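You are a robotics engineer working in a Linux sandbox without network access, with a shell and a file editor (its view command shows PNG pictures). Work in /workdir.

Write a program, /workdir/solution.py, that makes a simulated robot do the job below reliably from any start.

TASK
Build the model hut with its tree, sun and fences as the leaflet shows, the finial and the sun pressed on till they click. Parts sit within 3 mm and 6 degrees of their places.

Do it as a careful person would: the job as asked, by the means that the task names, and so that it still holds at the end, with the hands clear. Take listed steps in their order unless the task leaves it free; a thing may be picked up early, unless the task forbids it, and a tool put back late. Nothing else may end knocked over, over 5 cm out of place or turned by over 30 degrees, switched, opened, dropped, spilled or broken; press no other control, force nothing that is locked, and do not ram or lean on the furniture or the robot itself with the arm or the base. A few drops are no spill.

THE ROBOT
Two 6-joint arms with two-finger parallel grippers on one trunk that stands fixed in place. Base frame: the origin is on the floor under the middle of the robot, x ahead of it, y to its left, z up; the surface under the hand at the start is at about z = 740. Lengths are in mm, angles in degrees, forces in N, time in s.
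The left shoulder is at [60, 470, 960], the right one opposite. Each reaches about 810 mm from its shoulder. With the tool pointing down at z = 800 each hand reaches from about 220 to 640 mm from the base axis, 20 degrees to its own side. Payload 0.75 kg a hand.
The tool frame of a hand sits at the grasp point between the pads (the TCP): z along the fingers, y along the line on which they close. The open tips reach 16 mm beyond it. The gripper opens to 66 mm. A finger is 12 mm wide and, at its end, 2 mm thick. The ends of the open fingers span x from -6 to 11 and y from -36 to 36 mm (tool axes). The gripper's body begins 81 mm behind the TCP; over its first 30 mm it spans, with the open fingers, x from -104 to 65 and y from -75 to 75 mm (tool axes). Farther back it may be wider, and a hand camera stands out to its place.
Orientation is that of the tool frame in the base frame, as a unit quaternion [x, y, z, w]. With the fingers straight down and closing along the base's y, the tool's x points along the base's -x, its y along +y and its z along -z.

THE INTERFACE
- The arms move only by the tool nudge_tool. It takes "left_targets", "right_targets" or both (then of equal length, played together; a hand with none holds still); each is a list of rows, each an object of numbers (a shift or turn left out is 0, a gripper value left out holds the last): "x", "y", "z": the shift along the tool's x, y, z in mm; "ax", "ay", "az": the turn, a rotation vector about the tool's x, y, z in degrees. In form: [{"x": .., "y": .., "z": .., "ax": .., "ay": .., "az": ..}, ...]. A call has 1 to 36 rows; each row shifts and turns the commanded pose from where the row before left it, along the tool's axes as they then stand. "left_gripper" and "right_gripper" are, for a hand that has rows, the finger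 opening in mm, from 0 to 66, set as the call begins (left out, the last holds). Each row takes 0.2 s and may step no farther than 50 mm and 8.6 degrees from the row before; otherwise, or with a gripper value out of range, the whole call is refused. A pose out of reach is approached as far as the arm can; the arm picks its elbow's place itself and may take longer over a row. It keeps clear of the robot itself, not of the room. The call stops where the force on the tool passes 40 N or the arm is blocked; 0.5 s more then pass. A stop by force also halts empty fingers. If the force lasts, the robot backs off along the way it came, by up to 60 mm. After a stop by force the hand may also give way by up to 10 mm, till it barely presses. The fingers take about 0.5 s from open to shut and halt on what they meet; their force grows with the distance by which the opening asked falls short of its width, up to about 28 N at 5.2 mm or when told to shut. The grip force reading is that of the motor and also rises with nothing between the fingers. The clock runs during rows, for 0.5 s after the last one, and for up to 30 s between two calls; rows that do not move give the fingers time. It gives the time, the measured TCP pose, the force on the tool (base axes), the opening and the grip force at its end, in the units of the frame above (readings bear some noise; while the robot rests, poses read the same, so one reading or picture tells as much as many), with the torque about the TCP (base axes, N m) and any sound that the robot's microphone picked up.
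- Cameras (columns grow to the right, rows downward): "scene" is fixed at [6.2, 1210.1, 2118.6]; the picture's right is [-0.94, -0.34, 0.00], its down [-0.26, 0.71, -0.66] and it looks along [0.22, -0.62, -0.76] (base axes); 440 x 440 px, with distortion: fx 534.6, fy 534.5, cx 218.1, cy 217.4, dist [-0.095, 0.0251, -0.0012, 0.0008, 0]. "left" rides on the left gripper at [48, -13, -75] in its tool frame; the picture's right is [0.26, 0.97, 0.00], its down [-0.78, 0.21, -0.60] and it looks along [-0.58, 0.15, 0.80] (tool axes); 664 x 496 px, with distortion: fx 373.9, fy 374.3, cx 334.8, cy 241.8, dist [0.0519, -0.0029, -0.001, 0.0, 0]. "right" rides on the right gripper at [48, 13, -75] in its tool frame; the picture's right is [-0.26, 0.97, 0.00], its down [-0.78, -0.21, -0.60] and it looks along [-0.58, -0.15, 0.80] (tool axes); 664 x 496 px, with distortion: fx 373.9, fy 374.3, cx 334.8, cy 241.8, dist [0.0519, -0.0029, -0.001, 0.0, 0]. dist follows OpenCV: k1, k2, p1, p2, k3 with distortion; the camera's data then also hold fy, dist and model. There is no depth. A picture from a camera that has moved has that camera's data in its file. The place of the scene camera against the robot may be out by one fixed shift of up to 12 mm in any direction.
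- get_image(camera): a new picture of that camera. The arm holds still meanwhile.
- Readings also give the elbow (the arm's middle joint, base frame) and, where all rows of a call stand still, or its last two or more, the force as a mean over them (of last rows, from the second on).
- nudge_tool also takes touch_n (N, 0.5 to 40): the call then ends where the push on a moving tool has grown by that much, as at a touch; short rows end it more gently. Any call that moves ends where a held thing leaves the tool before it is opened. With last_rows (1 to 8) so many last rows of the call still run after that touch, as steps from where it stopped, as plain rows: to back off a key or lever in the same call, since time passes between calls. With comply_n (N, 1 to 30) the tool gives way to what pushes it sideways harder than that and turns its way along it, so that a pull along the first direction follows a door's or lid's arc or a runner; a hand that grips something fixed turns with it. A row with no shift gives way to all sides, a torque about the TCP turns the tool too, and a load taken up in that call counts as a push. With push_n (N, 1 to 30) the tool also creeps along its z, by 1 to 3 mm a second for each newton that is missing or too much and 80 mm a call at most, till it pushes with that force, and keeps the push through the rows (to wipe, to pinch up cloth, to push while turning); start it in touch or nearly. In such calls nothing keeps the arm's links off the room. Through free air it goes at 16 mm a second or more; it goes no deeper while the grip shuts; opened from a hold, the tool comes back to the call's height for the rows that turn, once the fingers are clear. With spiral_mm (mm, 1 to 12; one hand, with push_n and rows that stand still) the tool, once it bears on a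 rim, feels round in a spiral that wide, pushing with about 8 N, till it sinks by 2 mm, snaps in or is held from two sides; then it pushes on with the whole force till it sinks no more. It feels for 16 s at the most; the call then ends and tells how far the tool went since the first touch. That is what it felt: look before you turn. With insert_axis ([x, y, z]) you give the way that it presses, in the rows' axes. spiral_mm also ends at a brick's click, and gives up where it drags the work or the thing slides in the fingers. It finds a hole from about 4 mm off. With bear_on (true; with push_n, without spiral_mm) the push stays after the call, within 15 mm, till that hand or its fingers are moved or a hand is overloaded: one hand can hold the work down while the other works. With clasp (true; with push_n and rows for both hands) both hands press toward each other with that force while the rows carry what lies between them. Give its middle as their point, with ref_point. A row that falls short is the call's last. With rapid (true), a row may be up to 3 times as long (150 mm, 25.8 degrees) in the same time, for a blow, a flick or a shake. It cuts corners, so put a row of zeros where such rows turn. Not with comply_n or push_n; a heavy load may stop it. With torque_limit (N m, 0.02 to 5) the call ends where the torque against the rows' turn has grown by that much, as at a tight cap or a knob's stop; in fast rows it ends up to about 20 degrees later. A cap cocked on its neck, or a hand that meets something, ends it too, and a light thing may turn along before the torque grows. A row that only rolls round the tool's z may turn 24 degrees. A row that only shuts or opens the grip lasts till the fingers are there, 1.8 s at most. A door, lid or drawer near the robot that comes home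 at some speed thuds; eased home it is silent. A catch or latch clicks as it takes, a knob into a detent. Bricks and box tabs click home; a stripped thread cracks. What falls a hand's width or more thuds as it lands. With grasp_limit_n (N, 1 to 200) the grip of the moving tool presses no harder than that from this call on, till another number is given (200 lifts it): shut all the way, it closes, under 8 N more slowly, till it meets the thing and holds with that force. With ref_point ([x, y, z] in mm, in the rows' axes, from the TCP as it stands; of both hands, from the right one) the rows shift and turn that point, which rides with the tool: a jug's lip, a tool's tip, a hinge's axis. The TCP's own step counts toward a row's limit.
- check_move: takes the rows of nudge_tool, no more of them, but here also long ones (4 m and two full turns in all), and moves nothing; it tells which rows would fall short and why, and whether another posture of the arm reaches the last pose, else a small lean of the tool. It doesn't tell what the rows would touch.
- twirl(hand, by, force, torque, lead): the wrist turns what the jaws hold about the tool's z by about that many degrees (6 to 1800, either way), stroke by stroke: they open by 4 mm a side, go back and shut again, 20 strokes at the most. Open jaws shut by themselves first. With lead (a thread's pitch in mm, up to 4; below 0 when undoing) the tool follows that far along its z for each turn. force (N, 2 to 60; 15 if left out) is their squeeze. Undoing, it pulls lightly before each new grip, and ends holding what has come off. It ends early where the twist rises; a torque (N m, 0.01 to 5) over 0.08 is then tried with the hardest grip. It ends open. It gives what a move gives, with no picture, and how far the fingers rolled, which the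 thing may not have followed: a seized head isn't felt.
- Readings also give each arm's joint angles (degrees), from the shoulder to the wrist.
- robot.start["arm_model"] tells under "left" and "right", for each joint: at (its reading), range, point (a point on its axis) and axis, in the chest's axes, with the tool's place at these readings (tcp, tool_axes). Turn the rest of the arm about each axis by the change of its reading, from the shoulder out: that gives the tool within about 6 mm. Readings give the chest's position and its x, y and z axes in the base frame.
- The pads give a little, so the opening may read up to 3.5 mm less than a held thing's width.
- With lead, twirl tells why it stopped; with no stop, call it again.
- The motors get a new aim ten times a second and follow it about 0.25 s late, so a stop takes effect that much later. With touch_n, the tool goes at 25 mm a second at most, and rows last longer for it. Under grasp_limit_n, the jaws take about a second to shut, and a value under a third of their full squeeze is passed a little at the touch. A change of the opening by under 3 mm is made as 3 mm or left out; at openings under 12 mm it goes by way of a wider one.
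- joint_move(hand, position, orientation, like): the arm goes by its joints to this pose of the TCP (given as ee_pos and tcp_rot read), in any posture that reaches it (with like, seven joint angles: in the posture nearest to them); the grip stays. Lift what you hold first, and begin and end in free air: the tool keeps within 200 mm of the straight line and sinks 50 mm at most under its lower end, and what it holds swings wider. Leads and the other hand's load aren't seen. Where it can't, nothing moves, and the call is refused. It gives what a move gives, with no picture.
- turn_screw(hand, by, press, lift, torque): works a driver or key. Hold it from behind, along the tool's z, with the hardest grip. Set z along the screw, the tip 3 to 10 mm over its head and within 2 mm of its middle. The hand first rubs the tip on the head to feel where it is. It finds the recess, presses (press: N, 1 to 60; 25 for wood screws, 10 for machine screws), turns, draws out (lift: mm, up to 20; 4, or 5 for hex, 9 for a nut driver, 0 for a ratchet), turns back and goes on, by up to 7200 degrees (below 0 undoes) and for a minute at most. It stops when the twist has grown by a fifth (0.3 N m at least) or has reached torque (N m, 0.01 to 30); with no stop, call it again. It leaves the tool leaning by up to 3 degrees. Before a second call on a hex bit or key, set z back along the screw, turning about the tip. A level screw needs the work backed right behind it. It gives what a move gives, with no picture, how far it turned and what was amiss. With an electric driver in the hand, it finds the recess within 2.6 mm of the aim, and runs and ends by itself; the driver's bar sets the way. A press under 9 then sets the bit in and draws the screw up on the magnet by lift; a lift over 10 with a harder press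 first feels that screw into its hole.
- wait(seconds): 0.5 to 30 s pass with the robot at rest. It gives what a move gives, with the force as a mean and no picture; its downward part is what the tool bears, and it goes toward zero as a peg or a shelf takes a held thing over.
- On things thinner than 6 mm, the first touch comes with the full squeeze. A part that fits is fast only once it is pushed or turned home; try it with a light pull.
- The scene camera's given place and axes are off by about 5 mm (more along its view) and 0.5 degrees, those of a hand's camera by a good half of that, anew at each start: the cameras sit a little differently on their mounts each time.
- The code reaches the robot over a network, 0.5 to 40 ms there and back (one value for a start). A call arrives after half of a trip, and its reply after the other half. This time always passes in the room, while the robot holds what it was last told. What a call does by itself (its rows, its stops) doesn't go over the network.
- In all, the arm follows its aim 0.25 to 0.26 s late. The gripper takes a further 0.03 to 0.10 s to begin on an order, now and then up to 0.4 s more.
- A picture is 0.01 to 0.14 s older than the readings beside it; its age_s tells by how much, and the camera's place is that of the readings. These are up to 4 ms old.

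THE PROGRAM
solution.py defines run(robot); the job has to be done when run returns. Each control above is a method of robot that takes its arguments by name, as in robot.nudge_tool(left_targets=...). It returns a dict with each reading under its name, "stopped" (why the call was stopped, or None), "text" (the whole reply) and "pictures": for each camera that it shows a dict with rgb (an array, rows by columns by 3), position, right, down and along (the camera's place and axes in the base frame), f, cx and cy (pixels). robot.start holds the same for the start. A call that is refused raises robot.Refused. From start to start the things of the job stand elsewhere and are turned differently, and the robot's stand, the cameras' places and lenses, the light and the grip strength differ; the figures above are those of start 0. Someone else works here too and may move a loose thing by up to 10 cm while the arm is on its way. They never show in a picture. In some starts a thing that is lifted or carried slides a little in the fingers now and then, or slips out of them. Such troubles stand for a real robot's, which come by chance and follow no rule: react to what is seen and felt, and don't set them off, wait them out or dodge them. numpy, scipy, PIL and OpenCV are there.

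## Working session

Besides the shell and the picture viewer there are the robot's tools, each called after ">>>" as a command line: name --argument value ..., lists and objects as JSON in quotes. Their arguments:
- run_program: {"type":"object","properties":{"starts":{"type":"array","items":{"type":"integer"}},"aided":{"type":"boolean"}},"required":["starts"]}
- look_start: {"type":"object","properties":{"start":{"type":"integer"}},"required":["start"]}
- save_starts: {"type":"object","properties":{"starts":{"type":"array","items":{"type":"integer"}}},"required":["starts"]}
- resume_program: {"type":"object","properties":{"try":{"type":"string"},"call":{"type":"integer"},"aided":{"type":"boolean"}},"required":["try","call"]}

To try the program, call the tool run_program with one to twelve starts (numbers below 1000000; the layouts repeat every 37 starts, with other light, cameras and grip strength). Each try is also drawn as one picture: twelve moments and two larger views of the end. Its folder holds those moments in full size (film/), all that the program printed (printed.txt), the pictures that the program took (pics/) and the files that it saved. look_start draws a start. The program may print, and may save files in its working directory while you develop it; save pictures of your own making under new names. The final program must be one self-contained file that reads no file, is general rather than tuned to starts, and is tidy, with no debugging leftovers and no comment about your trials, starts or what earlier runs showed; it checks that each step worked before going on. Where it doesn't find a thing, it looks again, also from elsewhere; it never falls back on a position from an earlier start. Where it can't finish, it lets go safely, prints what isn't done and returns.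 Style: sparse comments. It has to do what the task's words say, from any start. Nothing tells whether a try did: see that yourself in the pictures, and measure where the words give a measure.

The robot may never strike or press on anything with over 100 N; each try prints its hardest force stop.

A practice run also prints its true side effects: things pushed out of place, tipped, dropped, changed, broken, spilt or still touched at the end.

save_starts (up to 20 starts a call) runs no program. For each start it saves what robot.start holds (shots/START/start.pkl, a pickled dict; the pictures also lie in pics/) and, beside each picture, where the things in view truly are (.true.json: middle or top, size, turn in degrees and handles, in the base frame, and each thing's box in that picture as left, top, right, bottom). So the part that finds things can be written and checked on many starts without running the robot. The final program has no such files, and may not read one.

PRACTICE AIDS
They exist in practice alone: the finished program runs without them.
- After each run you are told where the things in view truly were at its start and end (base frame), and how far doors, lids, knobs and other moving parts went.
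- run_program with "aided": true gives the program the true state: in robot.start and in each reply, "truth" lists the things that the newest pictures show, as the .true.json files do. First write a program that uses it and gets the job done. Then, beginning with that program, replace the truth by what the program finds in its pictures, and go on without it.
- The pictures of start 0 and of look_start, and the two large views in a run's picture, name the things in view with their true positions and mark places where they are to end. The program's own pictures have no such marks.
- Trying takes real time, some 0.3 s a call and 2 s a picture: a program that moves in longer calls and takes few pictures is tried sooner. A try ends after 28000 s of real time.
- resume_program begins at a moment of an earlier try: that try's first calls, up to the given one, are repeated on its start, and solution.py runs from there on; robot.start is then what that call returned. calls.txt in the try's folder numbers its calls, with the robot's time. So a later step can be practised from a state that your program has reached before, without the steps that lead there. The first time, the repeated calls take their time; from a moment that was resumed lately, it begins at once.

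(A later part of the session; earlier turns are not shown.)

```bash
cd /workdir; cat src/e_plan.py src/f_look.py
```

```text
# ---------------------------------------------------------------- planning

PAD = np.array([2.5, 0, 7.0])
LIFT = np.array([0, -1, 0, 0, 1.0, 0])
LIFTS = [(0, 0), (0, 6), (6, 0), (6, 6), (0, 13), (13, 0), (13, 13), (22, 22), (32, 32)]
WAYS_OUT = [UP] + [rz(bearing) @ ry(-steep)[:, 0] for steep in (50, 10) for bearing in range(0, 360, 45)]
ROBOT_STAND = Shape('black').block(np.vstack([level(rect(500, 1400, -50), z) for z in (0, 840)]))


def apart(balls, others):
    return (norm(balls[:, None, :3] - others[:, :3]) - balls[:, 3:] - others[:, 3]).min(initial=np.inf)


class Obstacles:
    """All that one arm has to keep clear of."""

    def __init__(self, world, arm, ignore=(), moved_to=None, floor=TABLE, alone=False):
        self.floor = floor
        things = [(b.shape, (moved_to or {}).get(b, b.pose())) for b in world.known() if b not in ignore]
        things.append((ROBOT_STAND, EYE))
        if world.leaflet:
            things.append(world.leaflet)
        self.things = [(shape, inv(T)) for shape, T in things]
        self.spheres = np.array([(*carry(T, shape.middle), shape.radius) for shape, T in things])
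        self.other = np.zeros((0, 4)) if alone else arm.other.balls()[::3] + (0, 0, 0, 25)

    def gaps(self, balls, within=25):
        """The gap between the balls and each thing, the other hand and the floor."""
        low, high = (balls[:, :3] - balls[:, 3:]).min(0), (balls[:, :3] + balls[:, 3:]).max(0)

        def near(spheres):
            return norm(spheres[:, :3] - np.clip(spheres[:, :3], low, high)) - spheres[:, 3] < within

        gaps = [shape.distance(moved(back, balls), within) if close else within
                for (shape, back), close in zip(self.things, near(self.spheres))]
        return np.minimum(within, gaps + [apart(balls, self.other[near(self.other)]), low[2] - self.floor])

    def gap(self, balls, within=25):
        return self.gaps(balls, within).min()


def strain(arm, T):
    """How awkward a tool pose is for the arm; infinite where it is out of reach."""
    q = arm.joints(T, exact=False)
    if q is None:
        return np.inf
    room = np.minimum(q - JOINT_LOW, JOINT_HIGH - q)
    return (np.square(np.maximum(0, 1 - room / (20, 15, 30, 40, 22, 25))) @ (3, 3, 3, 2, 3, 3)
            + (q[3] / 120) ** 2 + (q[5] / 300) ** 2)


def route(world, arm, goal, gap):
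    """Joint stations that take the arm and its load to the goal, higher and higher until the way is free; None if it never is."""
    obstacles, rng = Obstacles(world, arm, [arm.held], floor=TABLE + 45), np.random.default_rng(0)

    def balls(q):
        return arm.laden_balls(q, gap)

    def room(q):
        return obstacles.gaps(balls(q), 50)[:-1].min()

    def way_out(q, wanted):
        path = [q]
        while len(path) < 12 and room(path[-1]) < wanted:
            steps = [(arm.joints(frame(10 * way) @ arm.pose(path[-1])), way[2]) for way in WAYS_OUT]
            q = max(((room(q) + 2 * rise, q) for q, rise in steps if q is not None), key=lambda s: s[0], default=(0, None))[1]
            if q is None or room(q) < room(path[-1]) - 0.3:
                break
            path.append(q)
        return path

    def link(start, end, clearance, detours):
        ends = [(balls(q)[:, :3], obstacles.gaps(balls(q), max(8, room(q)))) for q in (start, end)]

        def free(q):
            B = balls(q)
            need = np.min([least - 1.5 + 0.2 * norm(B[:, :3] - P).min() for P, least in ends], 0)
            return (obstacles.gaps(B) >= np.minimum(clearance, need)).all()

        for k, (first, last) in enumerate(LIFTS + list(rng.choice((0, 4, 8, 14), (detours, 2)))):
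            detour = [(start + end) / 2 + 16 * LIFT + rng.normal(0, (12, 10, 20, 25, 15, 25))] * (k >= len(LIFTS))
            stations = [start + first * LIFT] * bool(first) + detour + [end + last * LIFT] * bool(last)
            stations = [np.clip(q, JOINT_LOW, JOINT_HIGH) for q in stations] + [end]
            if all(free(q) for a, b in itertools.pairwise([start] + stations)
                   for q in np.linspace(a, b, int(norm(balls(a) - balls(b)).max() / 14) + 3)[1:]):
                return stations
        return None

    if apart(balls(goal), obstacles.other) < 0:
        return None
    for clearance, wanted, detours in ((22, 24, 0), (22, 40, 40), (14, 14, 0), (14, 30, 40), (14, -50, 0), (9, 20, 20)):
        out, back = way_out(arm.q, wanted), way_out(goal, wanted)[::-1]
        between = link(out[-1], back[0], clearance, detours)
        if between:
            return out[1:] + between + back[1:]
    return None


def viewpoint(world, arm, target, distance, wish, ignore=(), reserved=()):
    """Joints that aim the camera at a point; wish gives the cost of each direction to look from."""
    gaze = unit(np.array([-0.52, 0.14 * arm.sign, 0.84]))
    shapes = [(b.shape, b.pose()) for b in world.known() if b not in ignore and b is not arm.held] + arm.other.shapes()
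    shapes = [(shape, inv(T)) for shape, T in shapes if norm(carry(T, shape.middle) - target) < shape.radius + distance]
    around = target + 10 * np.array([(0, 0, 0), (1, 0, 0), (-1, 0, 0), (0, 1, 0), (0, -1, 0)])
    options = []
    for steep, count in ((90, 1), (72, 6), (55, 12), (40, 12), (25, 18), (12, 18)):
        for bearing in np.arange(count) * 360 / count:
            way = rz(bearing) @ ry(-steep)[:, 0]
            cost, eye = wish(way), target + distance * way
            if cost > 20:
                continue
            cost += 4 * np.any([shape.hides(carry(back, eye), carry(back, around)) for shape, back in shapes] or [[0]], 0).mean()
            for roll in range(0, 360, 30):
                R = rot(way * roll) @ swing(gaze, -way)
                if R[2, 2] < -0.15:
                    T = frame(eye - R @ arm.mount[:3, 3], R)
                    options.append((cost + 0.5 * strain(arm, T) + norm(rotvec(arm.reading[:3, :3].T @ R)) / 300, T))
    obstacles = Obstacles(world, arm, [arm.held])
    obstacles.other = np.vstack([obstacles.other, *reserved])
    for cost, T in sorted(options, key=lambda o: o[0])[:200]:
        q = arm.joints(T) if cost < 50 else None
        if q is not None and obstacles.gap(arm.balls(q, 66)) > 22 and T[2, 3] > TABLE + 85:
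            return q
    return None


def backwards(T):
    """The way up that keeps the open fingers beside what lies between them."""
    return unit(UP - T[2, 1] * T[:3, 1])


class Grasp:
    """A tool pose in a part's frame, with the spins of the part that suit taking and placing it."""

    def __init__(self, tool, width, cost):
        self.tool, self.width, self.cost = tool, width, cost
        self.arm = self.goal = self.start = self.end = self.open_start = self.open_end = None


def grasps(kind, lying=False):
    """A part that lies flat leaves room for the fingertips alone."""
    for height, direction, width, *aside in kind.holds:
        for lean, short in itertools.product(range(-170, 181, 10), (0, 5, 9) if lying else (0,)):
            tool = frame((sum(aside), 0, height), rz(direction) @ ry(-lean) @ DOWN) @ frame(-PAD - (0, 0, short))
            yield Grasp(tool, width, (height - kind.holds[0][0]) / 30 + ((lean - 5) / (35 if lean > 0 else 22)) ** 2 * (abs(lean) < 70)
                        + 6 * (abs(lean) >= 70) + short / 2)


def clear_height(shape, pose, T):
    """How far the tool at T must go back to have its tips above the shape."""
    return max(15, carry(pose, shape.points)[:, 2].max() - carry(T, (2.5, 0, FINGER_TIP))[2] + 14)


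def hand_room(obstacles, arm, T, width, rise):
    """The best opening at T and on the way up from it, and what its lack of room costs."""
    ways = [arm.joints(frame(backwards(T) * h) @ T) for h in (0, 0.3 * rise, 0.65 * rise, rise)]
    best = (np.inf, None)
    if all(q is not None for q in ways):
        for spare in (16, 10, 6):
            opening, room = min(66, width + spare), 7
            for q in ways:
                room = obstacles.gap(arm.balls(q, opening) - (0, 0, -1.5, 0), room)
                if room < 1.2:
                    break
            else:
                best = min(best, (3 / room + 3 / spare, opening))
                if room > 3:
                    break
    return best


def plan_move(world, part, start, goal, depth=0):
    """The grasp that best takes a part from one pose to another, or None."""
    kind, options = part.kind, []
    for arm in world.arms:
        for grasp in grasps(kind, abs(start[2, 2]) < 0.6):
            ends = []
            for pose, rise in ((start, 45), (goal, depth + 20)):
                tools = [(pose @ spin @ grasp.tool, spin) for spin in kind.spins]
                costs = [(max(strain(arm, T), strain(arm, raised(T, rise))) + 6 * T[2, 1] ** 2, spin)
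                         for T, spin in tools if T[2, 2] < -0.42 and abs(T[2, 1]) < 0.75]
                ends.append(sorted((c for c in costs if c[0] < np.inf), key=lambda c: c[0]))
                if not ends[-1]:
                    break
            else:
                options.append((grasp.cost + ends[0][0][0] + ends[1][0][0], arm, grasp, ends))
    rooms = {arm: [Obstacles(world, arm, moved_to={part: T}, alone=True) for T in (start, goal)] for arm in world.arms}
    best = None
    for bound, arm, grasp, ends in sorted(options, key=lambda o: o[0]):
        if best and bound + 1.4 > best.cost:
            break
        chosen = []
        for obstacles, pose, spins in zip(rooms[arm], (start, goal), ends):
            choice = (np.inf,)
            for cost, spin in spins:
                if cost + 0.7 < choice[0]:
                    T = pose @ spin @ grasp.tool
                    tight, opening = hand_room(obstacles, arm, T, grasp.width, clear_height(part.shape, pose, T))
                    choice = min(choice, (cost + tight, spin, opening), key=lambda c: c[0])
            if choice[0] == np.inf:
                break
            chosen.append(choice)
        else:
            grasp.cost += chosen[0][0] + chosen[1][0]
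            grasp.goal = goal
            grasp.arm, (_, grasp.start, grasp.open_start), (_, grasp.end, grasp.open_end) = arm, *chosen
            if best is None or grasp.cost < best.cost:
                best = grasp
    return best


# ---------------------------------------------------------------- looking

CLEARLY = 0.75
NUDGED = FLAT * (0.4, 0.4, 0, 0, 0, 0.15)
SWAY, SHIFT = np.array([0.1, 0.1, 0, 0.35, 0.35, 0]), np.array([0.5, 0.5, 0, 0.1, 0.1, 0])
# Where each camera aims across the table, from how far, and with what tilt and roll.
OVERVIEW = {'left': [(70, 430, -5, 0), (70, 380, 0, -45), (240, 380, -20, 30),
                     (400, 400, -25, 0), (400, 380, -15, 60), (560, 380, -20, -40)],
            'right': [(70, 400, 10, 0), (70, 340, 25, 45), (-100, 380, -10, -30),
                      (-270, 400, -25, 0), (-270, 380, -15, -60), (-430, 380, -20, 40)]}


class Surveyor:
    """Moves the cameras about and keeps the world up to date."""

    def __init__(self, robot):
        self.robot, self.world = robot, World(robot)
        self.arms, self.lawn = self.world.arms, self.world.lawn
        self.rounds, self.random = 0, np.random.default_rng(1)

    def picture(self, arm):
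        picture = Picture(arm, self.robot.get_image(camera=arm.side)['pictures'][arm.side])
        arm.q = picture.q
        return picture

    def travel(self, arm, q, gap=None):
        if not self.reaches(arm, q, gap):
            self.park(arm.other)
            if not self.reaches(arm, q, gap):
                raise Trouble('no free way for the %s arm' % arm.side)

    def reaches(self, arm, q, gap=66):
        """Takes an arm to q if there is a way."""
        gap = None if arm.held else gap
        stations = q is not None and route(self.world, arm, q, max(gap or 0, arm.gap))
        if stations:
            arm.catch_up()
            self.checked(arm, arm.sweep(stations, gap=gap, rest=1))
        return bool(stations)

    def checked(self, arm, done):
        part = arm.held
        if part and arm.gap < 0.75 * arm.held_width - 1:
            arm.held = part.parent = part.T = None
            part.sure = False
            raise Trouble('the %s slipped out of the fingers' % part.kind.name)
        if not done:
            raise Trouble('the arm was stopped')

    def park(self, arm):
        """Takes an arm to its own side; the other one goes first where it is in the way."""
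        for mover in (arm, arm.other, arm):
            q = mover.joints(frame((300, 470 * mover.sign, 1060), DOWN))
            if (norm(q - mover.q) < 8 or self.reaches(mover, q, None)) and mover is arm:
                return
        raise Trouble('the %s arm cannot get out of the way' % arm.side)

    def overview(self, arm):
        """Pictures of an arm's half of the table, from other places each round."""
        self.park(arm.other)
        pictures, obstacles = [], Obstacles(self.world, arm, [arm.held])
        for view in OVERVIEW[arm.side]:
            for scatter in (self.rounds > 1, 0.5, 0, 1, 1.5, 2):
                x, y, distance, tilt, roll = (470, *view) + scatter * self.random.normal(0, (30, 25, 15, 5, 20))
                target = np.array([x, y, TABLE + 20])
                R = rz(heading(target - arm.shoulder)) @ ry(-tilt) @ DOWN @ rz(roll)
                gaze = unit(np.array([-0.5, 0.135 * arm.sign, 0.86]))
                q = arm.joints(frame(target - R @ (distance * gaze + arm.mount[:3, 3]), R))
                if q is not None and obstacles.gap(arm.laden_balls(q, 66)) > 22 and self.reaches(arm, q):
                    pictures.append(self.picture(arm))
                    break
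        if len(pictures) < 2:
            raise Trouble('the %s hand cannot look round' % arm.side)
        greys = np.vstack([p.table_colour() for p in pictures])
        arm.balance = np.median(greys / greys[:, 1:2], 0).astype(np.float32)
        for picture in pictures[:3]:
            self.world.see_fingers(picture)
        return pictures

    def fit_board(self, board, pictures):
        """Fits a board to the pictures, the clearest first; gives their support, from the least up."""
        world, saved = self.world, self.world.save()

        def trial(picture):
            support = world.update(picture, [board]).get(board, 0)
            world.restore(saved)
            return support

        return np.sort([world.update(p, [board]).get(board, 0) for p in sorted(pictures, key=trial, reverse=True)])

    def locate(self, board, pictures):
        """Finds a board; where it fits badly, allows for its having been moved and for the arm's errors being misjudged."""
        world = self.world
        if board.T is not None:
            world.loosen(board, 2 * NUDGED)
        saved, best = world.save(), (-1,)
        for keep, search in itertools.product((1, 0) if board is self.lawn else (1,), (False, True)):
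            world.fade(pictures[0].arm, LINKAGE, keep)
            if search:
                world.find_board(board, pictures)
            support = self.fit_board(board, pictures)
            if support[-2:].mean() > best[0] + 0.05:
                best = support[-2:].mean(), support[-1], world.save()
            world.restore(saved)
            if best[0] > board.kind.seen + 0.13:
                break
        if best[1] >= board.kind.seen:
            world.restore(best[2])
        elif board is self.lawn or board.T is None:
            raise Trouble('the %s is not in sight' % board.kind.name)

    def confirm(self, part, pictures):
        """Tells whether the pictures agree with a part being where it is taken to be."""
        world, support = self.world, []
        for picture in pictures:
            saved = world.save()
            world.loosen(part, SETTLED)
            support += world.align(picture, [part]).values()
            world.restore(saved)
        return not support or np.sort(support)[-2:].mean() > part.kind.seen

    def survey(self):
        """Looks over the whole table, and closely at each part that is not where it is taken to be."""
        world, pictures = self.world, []
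        self.rounds += 1
        self.park(self.arms[1])
        for arm in self.free_arms():
            taken = self.overview(arm)
            self.locate(self.lawn, taken[:3])
            self.locate(world.trays[arm.side], taken[1:])
            pictures += taken
        if world.leaflet is None:
            world.find_leaflet(pictures)
            for part, (_, side, at, yaw) in zip(world.parts, PACKING):
                world.put(part, world.trays[side].pose() @ frame(at, rz(yaw)), POCKET if at[2] else LOOSE, world.trays[side])
                part.sure = True
        checked = [arm.held for arm in self.arms]
        while due := [part for part in world.parts if part not in checked and not world.covered(part)]:
            checked += due
            missing = [part for part in due if not (part.sure and self.confirm(part, pictures))]
            for part in missing:
                part.sure = False
            for part in sorted(missing, key=lambda p: -p.shape.radius):
                self.search(part, pictures)

    def search(self, part, pictures):
        world = self.world
        leads = likely_places(world, pictures, part)
        if part.T is not None and all(norm(part.middle() - place) > 25 for place in leads[:2]):
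            leads.insert(0 if part in world.filled.values() else 1, part.middle())
        if any(self.examine(part, place) for place in leads):
            world.filled = {seat: other for seat, other in world.filled.items() if other is not part}
        elif part in world.filled.values():
            part.sure = True

    def views(self, arm, place, distance, count, ignore=(), toward=0):
        """Pictures of a place from several sides, by choice looking toward a direction."""
        pictures, ways, liked = [], [], toward + self.random.normal(0, 0.3, 3) * (self.rounds > 1)

        def wish(way):
            return abs(way[2] - 0.8) + way @ liked + sum(4 * max(0, 1 - angle(way, w) / 65) for w in ways)

        for _ in range(count):
            q = viewpoint(self.world, arm, place, distance, wish, ignore)
            if q is None:
                break
            ways.append(unit(carry(arm.pose(q), arm.mount[:3, 3]) - place))
            if self.reaches(arm, q):
                pictures.append(self.picture(arm))
                self.world.update(pictures[-1], self.world.boards)
        return pictures

    def free_arms(self):
        """The arms whose cameras no load blocks."""
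        return [arm for arm in self.arms if not arm.held]

    def nearest_arm(self, place):
        arm = min(self.free_arms(), key=lambda a: norm(a.shoulder - place))
        self.park(arm.other)
        return arm

    def examine(self, part, place):
        pictures = self.views(self.nearest_arm(place), place, 170 + part.shape.radius, 3, [part])
        part.sure = False
        for _ in range(1 + (part.kind is SUN)):  # Glare can hide its flat face until its outline is known.
            part.sure = len(pictures) > 1 and identify(self.world, pictures, part, place)
        return part.sure

    def refit(self, pictures, part, sigma, axes=None, seat=None):
        """Fits a part and those that carry its seat, allowing for wider shifts if need be; gives the part's support."""
        world, saved = self.world, self.world.save()
        others = world.neighbours(seat) if seat else []
        stacks = [[world.filled[s] for s in world.stack(SEATS[k]) if s is not seat] for k in (seat.on if seat else ())]
        riding = [part] * bool(seat and seat.over_peg and part.parent is self.lawn)
        watched, weak, trials = [part] + [stack[-1] for stack in stacks], [], []

        def trial(widening, by_edges=None):
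            world.loosen(part, (widening if part in weak else 1) * sigma, axes)
            for board in world.boards:
                world.loosen(board, min(widening, 2.5) * NUDGED)
            for other in others:
                world.loosen(other, 0.4 * SETTLED)
            for foot, *above in stacks:
                scale = min(widening, 3 if foot.kind.turns else 7) if set(weak) & {foot, *above, *riding} else 1
                world.loosen(foot, scale * (SHIFT if foot.kind is LARGE_ROOF else SWAY), along=above + riding)
            results = [world.update(p, [*world.boards, part, *others], by_edges) for p in pictures]
            support = {b: [r[b] for r in results if b in r] or [int(b is not part)] for b in watched}
            score = np.mean([np.mean(s) for s in support.values()]) - 0.01 * widening - 0.03 * bool(by_edges)
            trials.append((score, support, world.save()))
            world.restore(saved)
            return min(support[part])

        for widening in (1, 4, 10):
            if trial(widening) < (CLEARLY if weak or part.parent not in self.arms else 0.9):
                trial(widening, part)
            _, support, state = max(trials, key=lambda t: t[0])
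            weak += [b for b in watched if widening == 1 and min(support[b]) < CLEARLY]
            if not weak or widening > 1 and all(np.mean(s) > CLEARLY for s in support.values()):
                break
        world.restore(state)
        return np.mean(support[part])
```

>>> resume_program --try "049_start104" --call 1022

```text
start 104: the program ran to its end; ended at 2524 s after 495 calls; force stops 0; side effects: none; picture: runs/050_start104/film.png
truly, at the start (base frame, mm): model lawn middle [449.0, 128.0, 753.0], turned 78.0 degrees; grooved corner post middle [290.0, 549.0, 789.0], turned -89.0 degrees; grooved corner post middle [291.0, 494.0, 789.0], turned -89.0 degrees; grooved corner post middle [292.0, 438.0, 789.0], turned -89.0 degrees; grooved corner post middle [293.0, 382.0, 789.0], turned -89.0 degrees; door wall middle [428.0, 523.0, 783.0], turned -89.0 degrees; window wall middle [431.0, 413.0, 783.0], turned -89.0 degrees; plain wall middle [503.0, 525.0, 783.0], turned -89.0 degrees; plain wall middle [506.0, 415.0, 783.0], turned -89.0 degrees; picket fence middle [356.0, 522.0, 770.0], turned -89.0 degrees; picket fence middle [359.0, 412.0, 770.0], turned -89.0 degrees; large roof tier middle [492.0, -157.0, 772.0], turned -91.0 degrees; medium roof tier middle [338.0, -146.0, 776.0], turned -91.0 degrees; small roof tier middle [317.0, -273.0, 775.0], turned -91.0 degrees; tree trunk middle [407.0, -301.0, 801.0], turned -91.0 degrees; large tree crown middle [465.0, -291.0, 769.0], turned -91.0 degrees
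truly, at the end (base frame, mm): model lawn middle [325.0, 129.0, 753.0], turned 85.0 degrees; grooved corner post middle [351.0, 147.0, 795.0], turned 175.0 degrees; grooved corner post middle [344.0, 63.0, 795.0], turned 85.0 degrees; grooved corner post middle [267.0, 155.0, 795.0], turned -95.0 degrees; window wall middle [309.0, 151.0, 801.0], turned 175.0 degrees; plain wall middle [301.0, 67.0, 801.0], turned -5.0 degrees; picket fence middle [398.0, 45.0, 778.0], turned 85.0 degrees; picket fence middle [407.0, 157.0, 778.0], turned 85.0 degrees; large roof tier middle [304.0, 108.0, 850.0], turned -66.0 degrees; medium roof tier middle [304.0, 108.0, 875.0], turned -172.0 degrees; small roof tier middle [304.0, 108.0, 897.0], turned -156.0 degrees; sun pole middle [242.0, 8.0, 829.0], turned -154.0 degrees; roof finial middle [304.0, 108.0, 912.0], turned 54.0 degrees; wooden sun middle [242.0, 8.0, 909.0], turned -166.0 degrees; hut wall board middle [400.0, 467.0, 749.0], turned -89.0 degrees; hut roof board middle [417.0, -201.0, 749.0], turned -91.0 degrees
Looking again: no room for the hand.
Looking again: no room for the hand.
The model is built.
```

```bash
cd /workdir; grep -v '   pic' runs/050_start104/log.txt | cut -c1-200 | head -90
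```

```text
1023 2072 SURVEY 2 pic 1
1047 2126 PUT AWAY sun
1056 2146     lower True [-0.38  0.57 -0.58] [0.0, 0.7, 2.6]
1059 2149  set down
1059 2149 SURVEY 3 pic 10
1105 2231 MEASURE pole [-0.36  0.13] pic 23
1105 2231    CHECKPOINT seat16 call 1105
1114 2256 EXAMINE sun True [465. 418. 773.] [465.8 417.7 757.9] yaw 0 tilt 0.0 pic 26
1114 2257 TAKE sun left cost 1.5 lean 0 [ 0.   0.  13.3] 34 50 50 from [465.8 417.7 757.9] yaw 0 tilt 0.0 to [242.  10. 894.] pic 27
1121 2276  closed 32.5 33.4 [ 0.77  0.03  0.2   0.16  0.21 -0.18]
1123 2282  held 32.5 [ 0.56 -0.02  0.29 -0.07 -0.41 -0.17]
1129 2306  sight 0.99 hold [ -2.95   0.04 -20.57] rel [-0.32  1.77 30.46  0.04 -0.15 -0.  ] seat [0.03 0.3  1.27] pic 30
1130 2309     at [-0.85 -0.3  16.78 -0.01 -0.16 -0.  ] err [-0.85 -0.3  -0.22] F [1.1, -3.0, 3.9]
1131 2311     at [-0.72 -0.62 18.26 -0.1   0.15  0.  ] err [-0.72 -0.62  1.26] F [4.6, -12.8, 0.2]
1132 2313     at [ 0.89 -0.27 13.07  0.2  -0.27  0.  ] err [ 0.89 -0.27 -0.93] F [-0.1, -0.3, 1.7]
1133 2315     at [ 0.64 -0.55 13.66  0.05 -0.06  0.  ] err [ 0.64 -0.55 -0.34] F [3.1, -9.5, -1.7]
1134 2316     at [-0.85 -0.92 16.43 -0.14  0.56 -0.  ] err [-0.85 -0.92  2.43] F [4.7, -8.6, -0.7]
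1135 2317     at [ 1.39  0.76 12.59  0.19 -0.52 -0.  ] err [ 1.39  0.76 -1.41] F [-3.3, 10.0, -1.8]
1136 2318     at [-0.06  0.88 13.88 -0.01 -0.16 -0.  ] err [-0.06  0.88 -0.12] F [0.7, -1.1, -3.5]
1137 2321     at [ 0.79 -0.23  7.55 -0.09  0.15  0.  ] err [ 0.79 -0.23 -0.45] F [0.1, -0.5, 1.9]
1138 2324     at [ 0.62 -0.    2.67 -0.1  -0.1  -0.  ] err [ 0.62 -0.    0.12] F [1.0, -2.2, 3.6]
1139 2329     at [-1.01 -0.71  0.84 -0.08  0.41 -0.  ] err [-1.01 -0.71  2.34] F [2.6, -6.0, 9.8]
1139 2329  ENTER sun True [0.71 0.71] [0 0] [-1.01 -0.71  0.84 -0.08  0.41 -0.  ]
1143 2343 GAUGE sun 0.99 [ 0.22  0.13  1.26 -0.04  0.07 -0.  ] misfit 0.86 pic 32
1143 2343    CHECKPOINT lock16 call 1143
1150 2363 GAUGE sun 0.99 [ 0.32  0.42  1.16 -0.08  0.15 -0.  ] misfit 0.84 pic 34
1150 2363  PRESS left lean 0 24
1155 2370     lead [ 0.    0.65  0.45  0.02 -0.01 -0.  ] err [0.07 0.47 0.18] F [4.28, -11.53, 5.28] [4.6, -11.4, 5.1] 11.5
1156 2372     lead [-0.05  1.07  0.72 -0.01 -0.13  0.  ] err [ 0.76  0.57 -0.53] F [-2.21, 5.16, 10.17] [-2.4, 5.6, 11.0] 11.5
1157 2375     lead [-0.22  1.5   1.   -0.13 -0.21 -0.  ] err [-0.34 -0.44 -0.82] F [-1.7, 5.82, 14.28] [-2.0, 6.4, 14.7] 11.5
1158 2378     lead [-0.13  1.93  1.32 -0.05 -0.13 -0.  ] err [-0.53  0.27 -0.72] F [0.25, -0.83, 13.78] [-0.4, -0.9, 13.4] 11.5
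1159 2383     lead [-0.06  2.36  1.58  0.01 -0.29  0.  ] err [ 0.07  0.77 -0.52] F [2.98, -8.07, 15.6] [4.0, -8.4, 15.8] 11.5
1160 2386     lead [-0.12  2.78  1.84 -0.03 -0.51  0.  ] err [ 0.36  0.67 -1.53] F [1.85, -3.95, 18.16] [1.3, -3.5, 20.2] 11.5
1161 2388     lead [-0.23  3.21  2.1  -0.1  -0.66 -0.  ] err [ 0.17  0.97 -1.52] F [1.43, -1.13, 16.26] [1.1, -1.6, 15.6] 11.5
1162 2392     lead [-0.33  3.64  2.34 -0.17 -0.96  0.  ] err [-1.35 -0.86 -1.81] F [3.72, -6.85, 21.6] [3.6, -6.9, 21.8] 11.5
1163 2395     lead [-0.03  4.08  2.67  0.07 -0.76 -0.  ] err [ 0.96  1.27 -1.72] F [0.66, -0.32, 29.55] [0.2, 0.9, 30.8] 11.5
1167 2403 GAUGE sun 0.99 [ 0.49  0.48  0.04 -0.11  0.22 -0.  ] misfit 0.49 pic 36
1167 2403 LOCK True
1167 2403    CHECKPOINT seat17 call 1167
1167 2403 TAKE fence left cost 1.8 lean 10 [-8.5  0.  30. ] 6 22 22 from [357.6 413.7 748. ] yaw 91 tilt 0.0 to [408. 159. 756.] pic 37
1176 2422  closed 4.7 33.1 [ 0.04  0.   -0.16  0.   -0.26 -0.  ]
1178 2428  held 4.7 [-0.37 -0.05  0.26 -0.57 -0.54  0.01]
1184 2449  sight 0.91 hold [  0.93   0.21 -37.85] rel [ 4.22  1.67 38.28 11.96 -5.46 -0.11] seat [0. 0. 0.] pic 40
1185 2452     at [ 1.39  1.57 15.73 12.31 -5.04 -0.14] err [-0.26  0.12 -2.58] F [1.1, -1.2, 2.4]
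1186 2454     at [ 0.63  0.47 19.37 11.66 -4.75  0.16] err [-1.03 -0.98  1.07] F [10.4, -6.2, -2.9]
1187 2456     at [ 2.27  1.99 13.5  12.09 -5.13  0.03] err [ 0.62  0.54 -1.8 ] F [-0.4, 0.2, 2.2]
1188 2457     at [ 1.59  1.49 15.21 12.15 -5.05 -0.13] err [-0.07  0.03 -0.09] F [-1.8, 0.7, -4.9]
1189 2472     at [-1.71 -1.09  4.18  0.03  0.14  0.4 ] err [-0.41  0.21  1.18] F [7.4, -4.8, -1.9]
1190 2478     at [-0.48 -0.49 -0.02 -0.21  0.06  0.24] err [-0.48 -0.49  0.81] F [0.8, -0.8, 5.2]
1192 2481  sight 0.87 hold [  0.63   0.15 -37.52] rel [ 0.47  0.19  0.15 -0.05 -0.06  0.05] seat [0. 0. 0.] pic 42
1192 2481  ENTER fen True [-1. -1.] [ 5 12] [ 0.47  0.19  0.15 -0.05 -0.06  0.05]
1196 2497 GAUGE fence 0.87 [ 0.35  0.16  0.21 -0.06  0.11 -0.02] misfit 0.16 pic 44
1196 2497    CHECKPOINT seat18 call 1196
1196 2498 TAKE fence left cost 1.9 lean 0 [25.5  0.  35. ] 6 22 22 from [355.2 522.5 748. ] yaw 91 tilt 0.0 to [398.  48. 756.] pic 45
1206 2525  closed 4.7 32.8 [ 0.43 -0.   -0.96 -0.   -0.25  0.  ]
1208 2529  held 4.7 [ 0.14 -0.01 -0.59 -2.72 -2.1   0.36]
1215 2557  sight 0.85 hold [-27.43   2.09 -41.11] rel [  3.36   0.51  38.96 -12.2   -5.77   0.03] seat [0. 0. 0.] pic 48
1216 2560     at [  3.2   -1.1   16.6  -11.8   -5.45   0.12] err [ 1.55  0.36 -1.7 ] F [0.8, -2.6, 3.3]
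1217 2562     at [  1.93  -1.71  17.66 -11.98  -4.97   0.13] err [ 0.28 -0.26 -0.64] F [4.8, -7.2, -4.5]
1218 2564     at [  2.84  -0.99  13.81 -11.8   -5.28  -0.05] err [ 1.19  0.46 -1.49] F [-3.3, 5.2, 5.2]
1219 2567     at [  1.27  -0.88  14.99 -11.89  -5.21  -0.04] err [-0.38  0.57 -0.31] F [-2.1, 3.2, -3.8]
1220 2568     at [  1.11  -1.2   15.8  -11.9   -5.05  -0.04] err [-0.55  0.25  0.49] F [4.5, -8.2, -3.5]
1221 2570     at [  0.13  -3.85  17.22 -12.41  -4.59   0.29] err [-1.53 -2.4   1.92] F [8.3, -14.5, -2.5]
1222 2571     at [  1.78  -2.11  16.43 -12.06  -4.89   0.04] err [ 0.13 -0.65  1.13] F [5.5, -6.8, -2.1]
1223 2588     at [-1.6  -1.42  5.67 -0.8   0.22  0.06] err [-0.3  -2.72  2.67] F [-9.6, 12.1, 4.4]
1224 2594     at [-2.11 -1.44  4.36 -0.49  0.56 -0.02] err [-2.11 -1.44  3.7 ] F [3.2, -6.0, 7.4]
1226 2597  sight 0.86 hold [-28.94   2.07 -39.36] rel [ 0.05 -1.48  5.53 -0.49 -3.15 -0.23] seat [0. 0. 0.] pic 50
1227 2606     at [ 0.61 -1.57  1.61 -0.22 -0.07 -0.17] err [ 1.84 -0.72 -2.92] F [-7.2, 9.2, 5.0]
1230 2615     at [-0.36 -1.92 -0.09 -0.47  0.16 -0.01] err [-0.36 -1.92  1.41] F [6.3, -5.4, 11.2]
1232 2619  sight 0.84 hold [-32.01   2.16 -35.86] rel [ 4.03 -1.97  3.22 -0.29 -8.37 -0.66] seat [0. 0. 0.] pic 52
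1232 2619  ENTER fen False [-1.  1.] [ 5 12] [ 4.03 -1.97  3.22 -0.29 -8.37 -0.66]
1237 2636  sight 0.85 hold [-33.46   0.25 -32.97] rel [ 2.08  0.8  38.22 13.95  2.84  0.2 ] seat [0. 0. 0.] pic 54
1238 2639     at [-1.71  1.87 19.77 11.88  4.82  0.03] err [-0.05  0.42  1.47] F [10.6, -9.6, -2.6]
1239 2640     at [ 1.26  2.45 13.63 12.66  4.61  0.17] err [ 2.91  0.99 -4.68] F [-10.0, 8.5, 1.0]
1240 2641     at [-2.47  0.35 16.23 11.68  5.32 -0.29] err [-0.82 -1.11  0.93] F [9.8, -10.0, -3.0]
1241 2643     at [-0.94  3.34 13.4  12.28  4.6  -0.19] err [ 0.71  1.89 -1.91] F [-10.1, 10.7, 1.5]
1242 2644     at [-0.99  0.58 14.59 12.15  5.08  0.23] err [ 0.67 -0.87 -0.71] F [-2.2, 1.9, -4.6]
1243 2646     at [-2.33  0.11 16.93 11.73  5.15  0.12] err [-0.68 -1.34  1.62] F [11.4, -10.7, -3.1]
1244 2647     at [-0.69  3.18 13.17 12.38  4.69 -0.13] err [ 0.97  1.73 -2.14] F [-6.8, 6.7, 2.0]
1245 2663     at [-0.99 -4.35 12.3  -0.68  0.66  0.52] err [-2.29 -3.05  9.3 ] F [11.3, -9.5, 1.1]
1246 2671     at [-1.53 -1.26 11.16 -0.2   0.68  0.46] err [-1.53 -1.26  3.87] F [5.1, -4.0, 8.8]
1248 2674  sight 0.90 hold [-33.7   -0.02 -32.25] rel [ 0.18 -0.72 11.99  0.2   0.02  0.34] seat [0. 0. 0.] pic 56
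1248 2674  ENTER fen False [ 1. -1.] [ 5 12] [ 0.18 -0.72 11.99  0.2   0.02  0.34]
1248 2674 TROUBLE no room for the hand | entries < mate < fill pic 56
1248 2674    CHECKPOINT trouble3 call 1248
1249 2682 SURVEY 4 pic 57
1273 2749 PUT AWAY fence
1281 2778     lower True [ 1.09 -0.57  2.73] [0.9, 0.5, 8.8]
1284 2784  set down
1284 2784 SURVEY 5 pic 66
```

```bash
cd /workdir; grep -v '   pic' runs/050_start104/log.txt | cut -c1-200 | tail -n +91 | grep -v '    at' | head -50
```

```text
1322 2860    CHECKPOINT seat18 call 1322
1322 2860 TAKE fence left cost 1.5 lean 0 [25.5  0.  35. ] 6 22 22 from [507.1 359.3 757.9] yaw 0 tilt 0.0 to [398.  47. 756.] pic 78
1331 2876  closed 4.7 33.3 [ 0.83 -0.   -0.35  0.    0.    0.  ]
1333 2880  held 4.7 [ 0.66  0.03 -0.55  0.02  0.1  -0.02]
1340 2910  sight 0.88 hold [-28.98   0.04 -41.09] rel [-1.98  2.09 38.36 11.95  4.59 -0.24] seat [0. 0. 0.] pic 81
1352 2949  sight 0.88 hold [-31.37  -0.45 -38.36] rel [ 2.74  0.1   7.96  0.29 -4.68 -0.1 ] seat [0. 0. 0.] pic 83
1358 2975  sight 0.91 hold [-34.3   -0.59 -34.89] rel [ 3.64  0.26  6.47 -0.09 -6.96 -0.05] seat [0. 0. 0.] pic 85
1358 2975  ENTER fen False [ 1. -1.] [ 5 12] [ 3.64  0.26  6.47 -0.09 -6.96 -0.05]
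1358 2975 TROUBLE no room for the hand | entries < mate < fill pic 85
1358 2975    CHECKPOINT trouble5 call 1358
1359 2985 SURVEY 6 pic 86
1383 3042 PUT AWAY fence
1393 3067     lower True [ 1.04 -0.17  1.72] [-4.7, 3.2, 5.9]
1396 3073  set down
1396 3073 SURVEY 7 pic 95
1431 3132    CHECKPOINT seat18 call 1431
1431 3133 TAKE fence left cost 1.5 lean 0 [25.5  0.  35. ] 6 22 22 from [396.8 230.4 765.8] yaw -45 tilt 0.0 to [398.  47. 756.] pic 106
1440 3149  closed 4.7 33.1 [-0.17 -0.   -0.97 -0.   -0.   -0.  ]
1442 3154  held 4.7 [-0.81  0.06 -0.97 -0.03  2.2  -0.18]
1448 3175  sight 0.88 hold [-28.4    0.05 -39.86] rel [-1.38  2.02 36.02 11.99  5.46 -0.37] seat [0. 0. 0.] pic 109
1459 3217  sight 0.89 hold [-28.72  -0.05 -39.35] rel [ 1.   -0.    0.38 -0.21 -0.79 -0.01] seat [0. 0. 0.] pic 111
1459 3217  ENTER fen True [ 1. -1.] [ 5 12] [ 1.   -0.    0.38 -0.21 -0.79 -0.01]
1463 3228 GAUGE fence 0.85 [ 0.28 -0.05  0.49  0.01  0.25  0.01] misfit 0.21 pic 113
1471 3250 MEASURE finial [-0.28  1.69] [0.96 2.36] [0.71 2.38] [0.32 2.6 ] pic 115
1478 3265  closed 22.6 32.9 [ 0.13 -0.05 -1.38 -0.36 -0.09  0.12]
1478 3265  SHOVE left [ 2.62 -1.11  0.3 ]
1479 3268     lead [ 0.    0.14  0.12 -0.    0.09  0.  ] err [-1.2   0.09  0.43] F None [-5.6, 7.3, 1.6] 22.6
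1480 3270     lead [ 0.05  0.14  0.1   0.04  0.   -0.  ] err [-0.29 -0.61  0.64] F None [-6.0, 7.7, 0.9] 22.6
1482 3274  shoved [ 0.07  0.89 -0.83]
1490 3297 MEASURE finial [-0.48  1.17] [-0.29  1.28] [-0.02  0.48] [-0.86  0.71] pic 118
1496 3309 MEASURE small crown [ 0.54 -0.2 ] [ 0.49 -0.32] [ 0.8 -0.5] pic 120
1502 3318 MEASURE sun [-0.24  0.15] [-0.08  0.27] pic 122
1509 3332 MEASURE fence [0.47 0.19] pic 124
1515 3344 MEASURE fence [0.49 0.01] pic 126
1515 3344 INSPECT pos:0.15 pos:0.16 pos:0.26 pos:0.17 pw:0.19 pw:0.19 dw:0.13 ww:0.27 lr:0.60 mr:0.74 sr:0.46 fin:0.52 pol:0.43 tru:0.20 lc:0.20 sc:0.34 sun:0.47 fen:0.20 fen:0.28
```

```bash
cd /workdir; cat src/c_arm.py
```

```text
# ---------------------------------------------------------------- arms

LINKS = [((0, 0, 0), 2), ((0, 0, 0), 1), ((59.55, 0, 300), 1), ((0, 0, 300), 2), ((0, 0, 0), 1), ((0, 0, 0), 2)]
HAND_LENGTH = 199.75
JOINT_LOW = np.array([-150, -60, 18, -165, 12, -171])
JOINT_HIGH = np.array([150, 67, 150, 165, 121, 171])
STRETCH = 594
# Friction lets a joint rest anywhere in a band round its command; the shoulder's band widens and sinks with its load.
BAND = np.array([0.3, 1.2, 0.75, 0.26, 0.38, 0.3])
BAND_MIDDLE = np.array([0, 0.13, 0.36, 0, 0, 0])
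BAND_GROWTH = np.array([0, 0.14, 0, 0, 0, 0])
STIFFNESS = np.array([150, 265, 227, 78, 37, 10]) * DEG
OFFSET, SAG, BASE, TIP, DRIFT, MOUNT = (slice(*s) for s in ((0, 6), (6, 10), (10, 16), (16, 22), (22, 28), (28, 34)))
LINKAGE = slice(0, MOUNT.start)
ARM_SIGMA = np.r_[[2.5] * 6, 0.1, 0.2, 0.8, 0.8, [6] * 3, [0.5] * 3, [0.4] * 3, [0.2] * 3,
                  [0.3] * 3, [0.1] * 3, [2.6] * 3, [0.35] * 3]
FINGER_TIP = 16.41


def chain(shoulder, q):
    T, out = frame(shoulder), []
    for (offset, axis), a in zip(LINKS, q):
        c, s = math.cos(a * DEG), math.sin(a * DEG)
        T = T @ frame(offset, ((c, -s, 0), (s, c, 0), (0, 0, 1)) if axis == 2 else ((c, 0, s), (0, 1, 0), (-s, 0, c)))
        out.append(T)
    return out + [T @ frame((0, 0, HAND_LENGTH))]


def solve(shoulder, T):
    x, y, z = T[:3, 3] - HAND_LENGTH * T[:3, 2] - shoulder
    r = math.hypot(x, y)
    bend = math.acos(min(1, max(-1, (r * r + z * z - 305.85 ** 2 - 300 ** 2) / (2 * 305.85 * 300))))
    lean = math.atan2(r, z) - math.atan2(300 * math.sin(bend), 305.85 + 300 * math.cos(bend))
    waist = math.atan2(y, x)
    c, s, cp, sp = math.cos(waist), math.sin(waist), math.cos(lean + bend), math.sin(lean + bend)
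    W = np.array([[c * cp, s * cp, -sp], [-s, c, 0], [c * sp, s * sp, cp]]) @ T[:3, :3]
    wrist = math.atan2(W[1, 2], W[0, 2]), math.acos(min(1, max(-1, W[2, 2]))), math.atan2(W[2, 1], -W[2, 0])
    return np.array([waist, lean, bend, *wrist]) / DEG + (0, -11.227, 11.227, 0, 0, 0)


def joint_twists(links):
    axes = np.array([T[:3, axis] for T, (_, axis) in zip(links, LINKS)])
    return np.c_[np.cross([T[:3, 3] for T in links[:6]], axes) * DEG, axes].T


def weight_torques(links):
    masses = [(1.0, links[2][:3, 3], 1), (0.8, links[3][:3, 3], 2), (0.6, carry(links[6], (0, 0, -110)), 4)]
    J = joint_twists(links) / DEG
    return np.array([sum(-0.01 * m * (J[2, j] + np.cross(J[3:, j], p * DEG)[2]) for m, p, last in masses if j <= last)
                     for j in range(1, 5)])


def finger_section(depth):
    """Extent in x and y of a finger, measured from its pad, this far behind its tip."""
    knuckle = np.interp(depth, (42, 56, 72, 82), (0, 8, 5, 0))
    return (max(-1.35 - 0.359 * depth, -27), min(8.33 + 0.207 * depth + knuckle, 28), min(2.69 + 0.415 * depth, 24))


def finger_shape(side):
    shape = Shape('black')

    def at(x, y, depth):
        return np.array([[x, side * y, FINGER_TIP - depth]])

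    lines = [(at(9.16, 4.35, 4), at(15.78, 17.63, 36), (0.5, 0.5 * side, 0.7)),
             (at(6.8, 0, 0), at(0.15, 0, 0), (0, -0.7 * side, 0.7)),
             (at(-2.79, 0.4, 4), at(-22.89, 5.94, 60), (-0.7, -0.7 * side, 0))]
    facing = np.array([9, 0, -9])
    for A, B, outward in lines:
        shape.add(A, B, outward + facing, outward - facing, SMOOTH)
    for depths in ((-0.6, 42), (42, 56, 75)):
        corners = []
        for d in depths:
            x0, x1, thick = finger_section(d)
            corners += [at(x, y, d) for x in (x0 - 0.8, x1 + 0.8) for y in (0.1 * d - 0.2, thick + 0.8)]
        shape.block(np.vstack(corners))
    return shape


def finger_balls():
    balls = []
    for d in (1, 4, 8, 13, 19, 26, 34, 43, 53, 64, 76, 88):
        x0, x1, thick = finger_section(d)
        r = min(thick / 2, 5)
        for x in np.linspace(x0 + r, x1 - r, 3 if d < 30 else 5):
            balls += [(x, y, FINGER_TIP - d, r) for y in ((r,) if d < 10 else (r + 0.05 * d, thick - r))]
    return np.array(balls)


PALM = (Shape('black').block(np.vstack([level(rect(56, 160), z) for z in (-62, -200)]))
        .block(np.vstack([level(rect(46, 50, 52), z) for z in (-60, -105)])))
FINGERS = {side: finger_shape(side) for side in (-1, 1)}
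FINGER_BALLS = finger_balls()
BODY_BALLS = np.array([(x, y, z, 12) for x in (-13, 13) for y in np.linspace(-65, 65, 10) for z in (-92, -110)]
                      + [(54, y, -84, 15) for y in (-13, 13)] + [(34, 0, -94, 14), (-45, 0, -122, 20)]
                      + [(-82, y, z, 24) for y in (-10, 10) for z in (-112, -130)]
                      + [(0, 0, z, 38) for z in (-135, -165, -200)], float)


def hand_balls(gap, margin=4):
    finger = FINGER_BALLS + (0, gap / 2, 0, 0)
    return np.vstack([finger, finger * (1, -1, 1, 1), BODY_BALLS + (0, 0, 0, margin)])


def moved(T, balls):
    return np.c_[carry(T, balls[:, :3]), balls[:, 3]]


class Arm:
    """One arm: its readings, its command, and the model that turns readings into the true pose."""

    def __init__(self, side, robot, at):
        self.side, self.robot, self.at = side, robot, at
        self.sign = 1 if side == 'left' else -1
        self.shoulder = np.array([60.0, 470 * self.sign, 960])
        self.par = np.zeros(len(ARM_SIGMA))
        self.note(robot.start)
        self.command = self.reading
        self.mount = inv(self.reading) @ camera_pose(robot.start['pictures'][side])
        self.trim, self.band_side = np.zeros((2, 6))
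        self.seen_from, self.held, self.held_width, self.opening, self.other = self.q, None, 0, 66, None
        self.balance, self.taken_from = np.ones(3, np.float32), None

    def note(self, reply):
        self.reading = frame(reply[self.side + '_ee_pos'], Rotation.from_quat(reply[self.side + '_tcp_rot']).as_matrix())
        self.q = solve(self.shoulder, self.reading)
        self.gap = reply[self.side + '_finger_gap']
        self.reply = reply

    def base(self):
        return frame(self.shoulder) @ twist(self.par[BASE]) @ frame(-self.shoulder)

    def error(self, q):
        load = weight_torques(chain(self.shoulder, q))
        return self.par[OFFSET] + np.r_[0, self.par[SAG] * load, 0], load

    def pose(self, q=None):
        q = self.q if q is None else q
        return self.base() @ chain(self.shoulder, q + self.error(q)[0])[6] @ twist(self.par[TIP] + self.par[DRIFT])

    def jacobian(self, size, q=None):
        q = self.q if q is None else q
        error, load = self.error(q)
        links = chain(self.shoulder, q + error)
        J = np.zeros((6, len(self.par)))
        J[:, OFFSET] = adjoint(self.base()) @ joint_twists(links)
        J[:, SAG] = J[:, 1:5] * load
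        J[:, BASE] = adjoint(frame(self.shoulder))
        J[:, TIP] = J[:, DRIFT] = adjoint(self.base() @ links[6])
        full = np.zeros((6, size))
        full[:, self.at] = J
        return full

    def eye(self):
        return self.mount @ twist(self.par[MOUNT])

    def joints(self, T, exact=True):
        """Joint readings that put the tool truly at T, or None where it is out of reach."""
        T = inv(self.base()) @ T @ inv(twist(self.par[TIP] + self.par[DRIFT]))
        if norm(T[:3, 3] - HAND_LENGTH * T[:3, 2] - self.shoulder) > STRETCH + 7 * exact:
            return None
        true = solve(self.shoulder, T)
        q = true - self.par[OFFSET]
        if exact:
            q = true - self.error(q)[0]
        return q if (q > JOINT_LOW - 2 * exact).all() and (q < JOINT_HIGH + 2 * exact).all() else None

    def balls(self, q=None, gap=None):
        q = self.q if q is None else q
        links = chain(self.shoulder, q + self.par[OFFSET])
        forearm = np.linspace(links[2][:3, 3], links[3][:3, 3], 6)
        return np.vstack([moved(self.base() @ links[6], hand_balls(self.gap if gap is None else gap)), level(forearm, 45)])

    def laden_balls(self, q=None, gap=None):
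        balls = self.balls(q, gap)
        return np.vstack([balls, moved(self.pose(q) @ self.held.T, self.held.shape.cloud)]) if self.held else balls

    def shapes(self):
        T = self.pose()
        return [(FINGERS[side], T @ frame((0, side * self.gap / 2, 0))) for side in (-1, 1)] + [(PALM, T)]

    def send(self, poses, gap=None, rest=0, **options):
        rows, last = [], self.command
        for T in poses:
            step = untwist(inv(last) @ T)
            n = int(max(norm(step[:3]) / 49, norm(step[3:]) / 8.5)) + 1
            for A, B in itertools.pairwise([blend(last, T, k / n) for k in range(n + 1)]):
                rows.append(dict(zip(('x', 'y', 'z', 'ax', 'ay', 'az'), map(float, untwist(inv(A) @ B)))))
            last = T
        rows += [{'x': 0.0}] * rest
        if gap is not None:
            self.opening = options[self.side + '_gripper'] = float(np.clip(gap, 0, 66))
        for k in range(0, len(rows), 36):
            self.note(self.robot.nudge_tool(**{self.side + '_targets': rows[k:k + 36]}, **options))
            self.other.note(self.reply)
            if self.reply['stopped'] or 'out of reach' in self.reply['text']:
                self.command, self.band_side = self.reading, np.zeros(6)
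                if not self.reply['stopped']:
                    self.catch_up()
                return False
        self.command = last
        return True

    def command_for(self, q, side):
        """The joint command that leaves the arm at q after a move to this side of the friction bands."""
        growth = BAND_GROWTH * weight_torques(chain(self.shoulder, q))[0]
        return q - BAND_MIDDLE - growth + side * (BAND + growth) / 2

    def catch_up(self):
        """Rows are relative, so the robot's own command can drift from ours; this sets one that keeps the arm where it is."""
        T, like = chain(self.shoulder, self.command_for(self.q, 0))[6], self.reply[self.side + '_joint angles']
        with contextlib.suppress(self.robot.Refused):
            self.note(self.robot.joint_move(hand=self.side, position=T[:3, 3].tolist(), like=like,
                                            orientation=Rotation.from_matrix(T[:3, :3]).as_quat().tolist()))
            self.command, (self.trim, self.band_side) = T, np.zeros((2, 6))

    def lead_for(self, force):
        """How far the commands must lead the joints for the tool to push with this force."""
        links = chain(self.shoulder, self.q)
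        return (adjoint(frame(-links[6][:3, 3])) @ joint_twists(links))[:3].T @ force / DEG / 1000 / STIFFNESS

    def follow(self, path, lead=None, **options):
        """Goes through joint positions, leading each joint across its friction band; lead is for moves in touch."""
        poses, q, gain = [], self.q, 0.45 if norm(path[-1] - self.q) < 5 else 0.7
        for target in path:
            self.band_side = np.clip(self.band_side + (target - q) / 0.06, -1, 1)
            q = target
            aim = self.command_for(q, self.band_side) + self.trim + (0 if lead is None else lead)
            aim[2] = max(aim[2], 16)
            poses.append(chain(self.shoulder, aim)[6])
        done = self.send(poses, **options)
        if done and lead is None:
            self.trim = np.clip(self.trim + gain * (q - self.q), -2, 2)
        return done

    def ease(self, lead):
        """Takes back a lead, so that the tool rests where it is."""
        self.follow([self.q] * 2, lead=lead / 2)
        self.follow([self.q] * 2, lead=0)

    def trace(self, poses, **options):
        path = [self.joints(T) for T in poses]
        if path[-1] is None:
            raise Trouble('out of reach')
        return self.follow([q for q in path if q is not None], **options)

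    def line(self, T, step=12, **options):
        A = self.pose()
        way = untwist(inv(A) @ T)
        n = int(max(norm(way[:3]) / step, norm(way[3:]) / 5)) + 1
        return self.trace([blend(A, T, k / n) for k in range(1, n + 1)], **options)

    def sweep(self, stations, **options):
        path, q = [], self.q
        for target in stations:
            way = untwist(inv(chain(self.shoulder, q)[6]) @ chain(self.shoulder, target)[6])
            pace = 28 if self.held else 36
            n = int(max(norm(way[:3]) / pace, norm(way[3:]) / 7, np.abs(target - q).max() / 7.5)) + 2
            shares = np.cumsum(np.r_[0.5, np.ones(n - 1), 0.4])
            path += [q + (target - q) * w for w in shares / shares[-1]]
            q = target
        return self.follow(path, **options)

    def grip(self, gap, rest=3):
        return self.send([], gap, rest)


def camera_pose(picture):
    U, _, V = np.linalg.svd(np.c_[picture['right'], picture['down'], picture['along']])
    return frame(picture['position'], U @ V)
```

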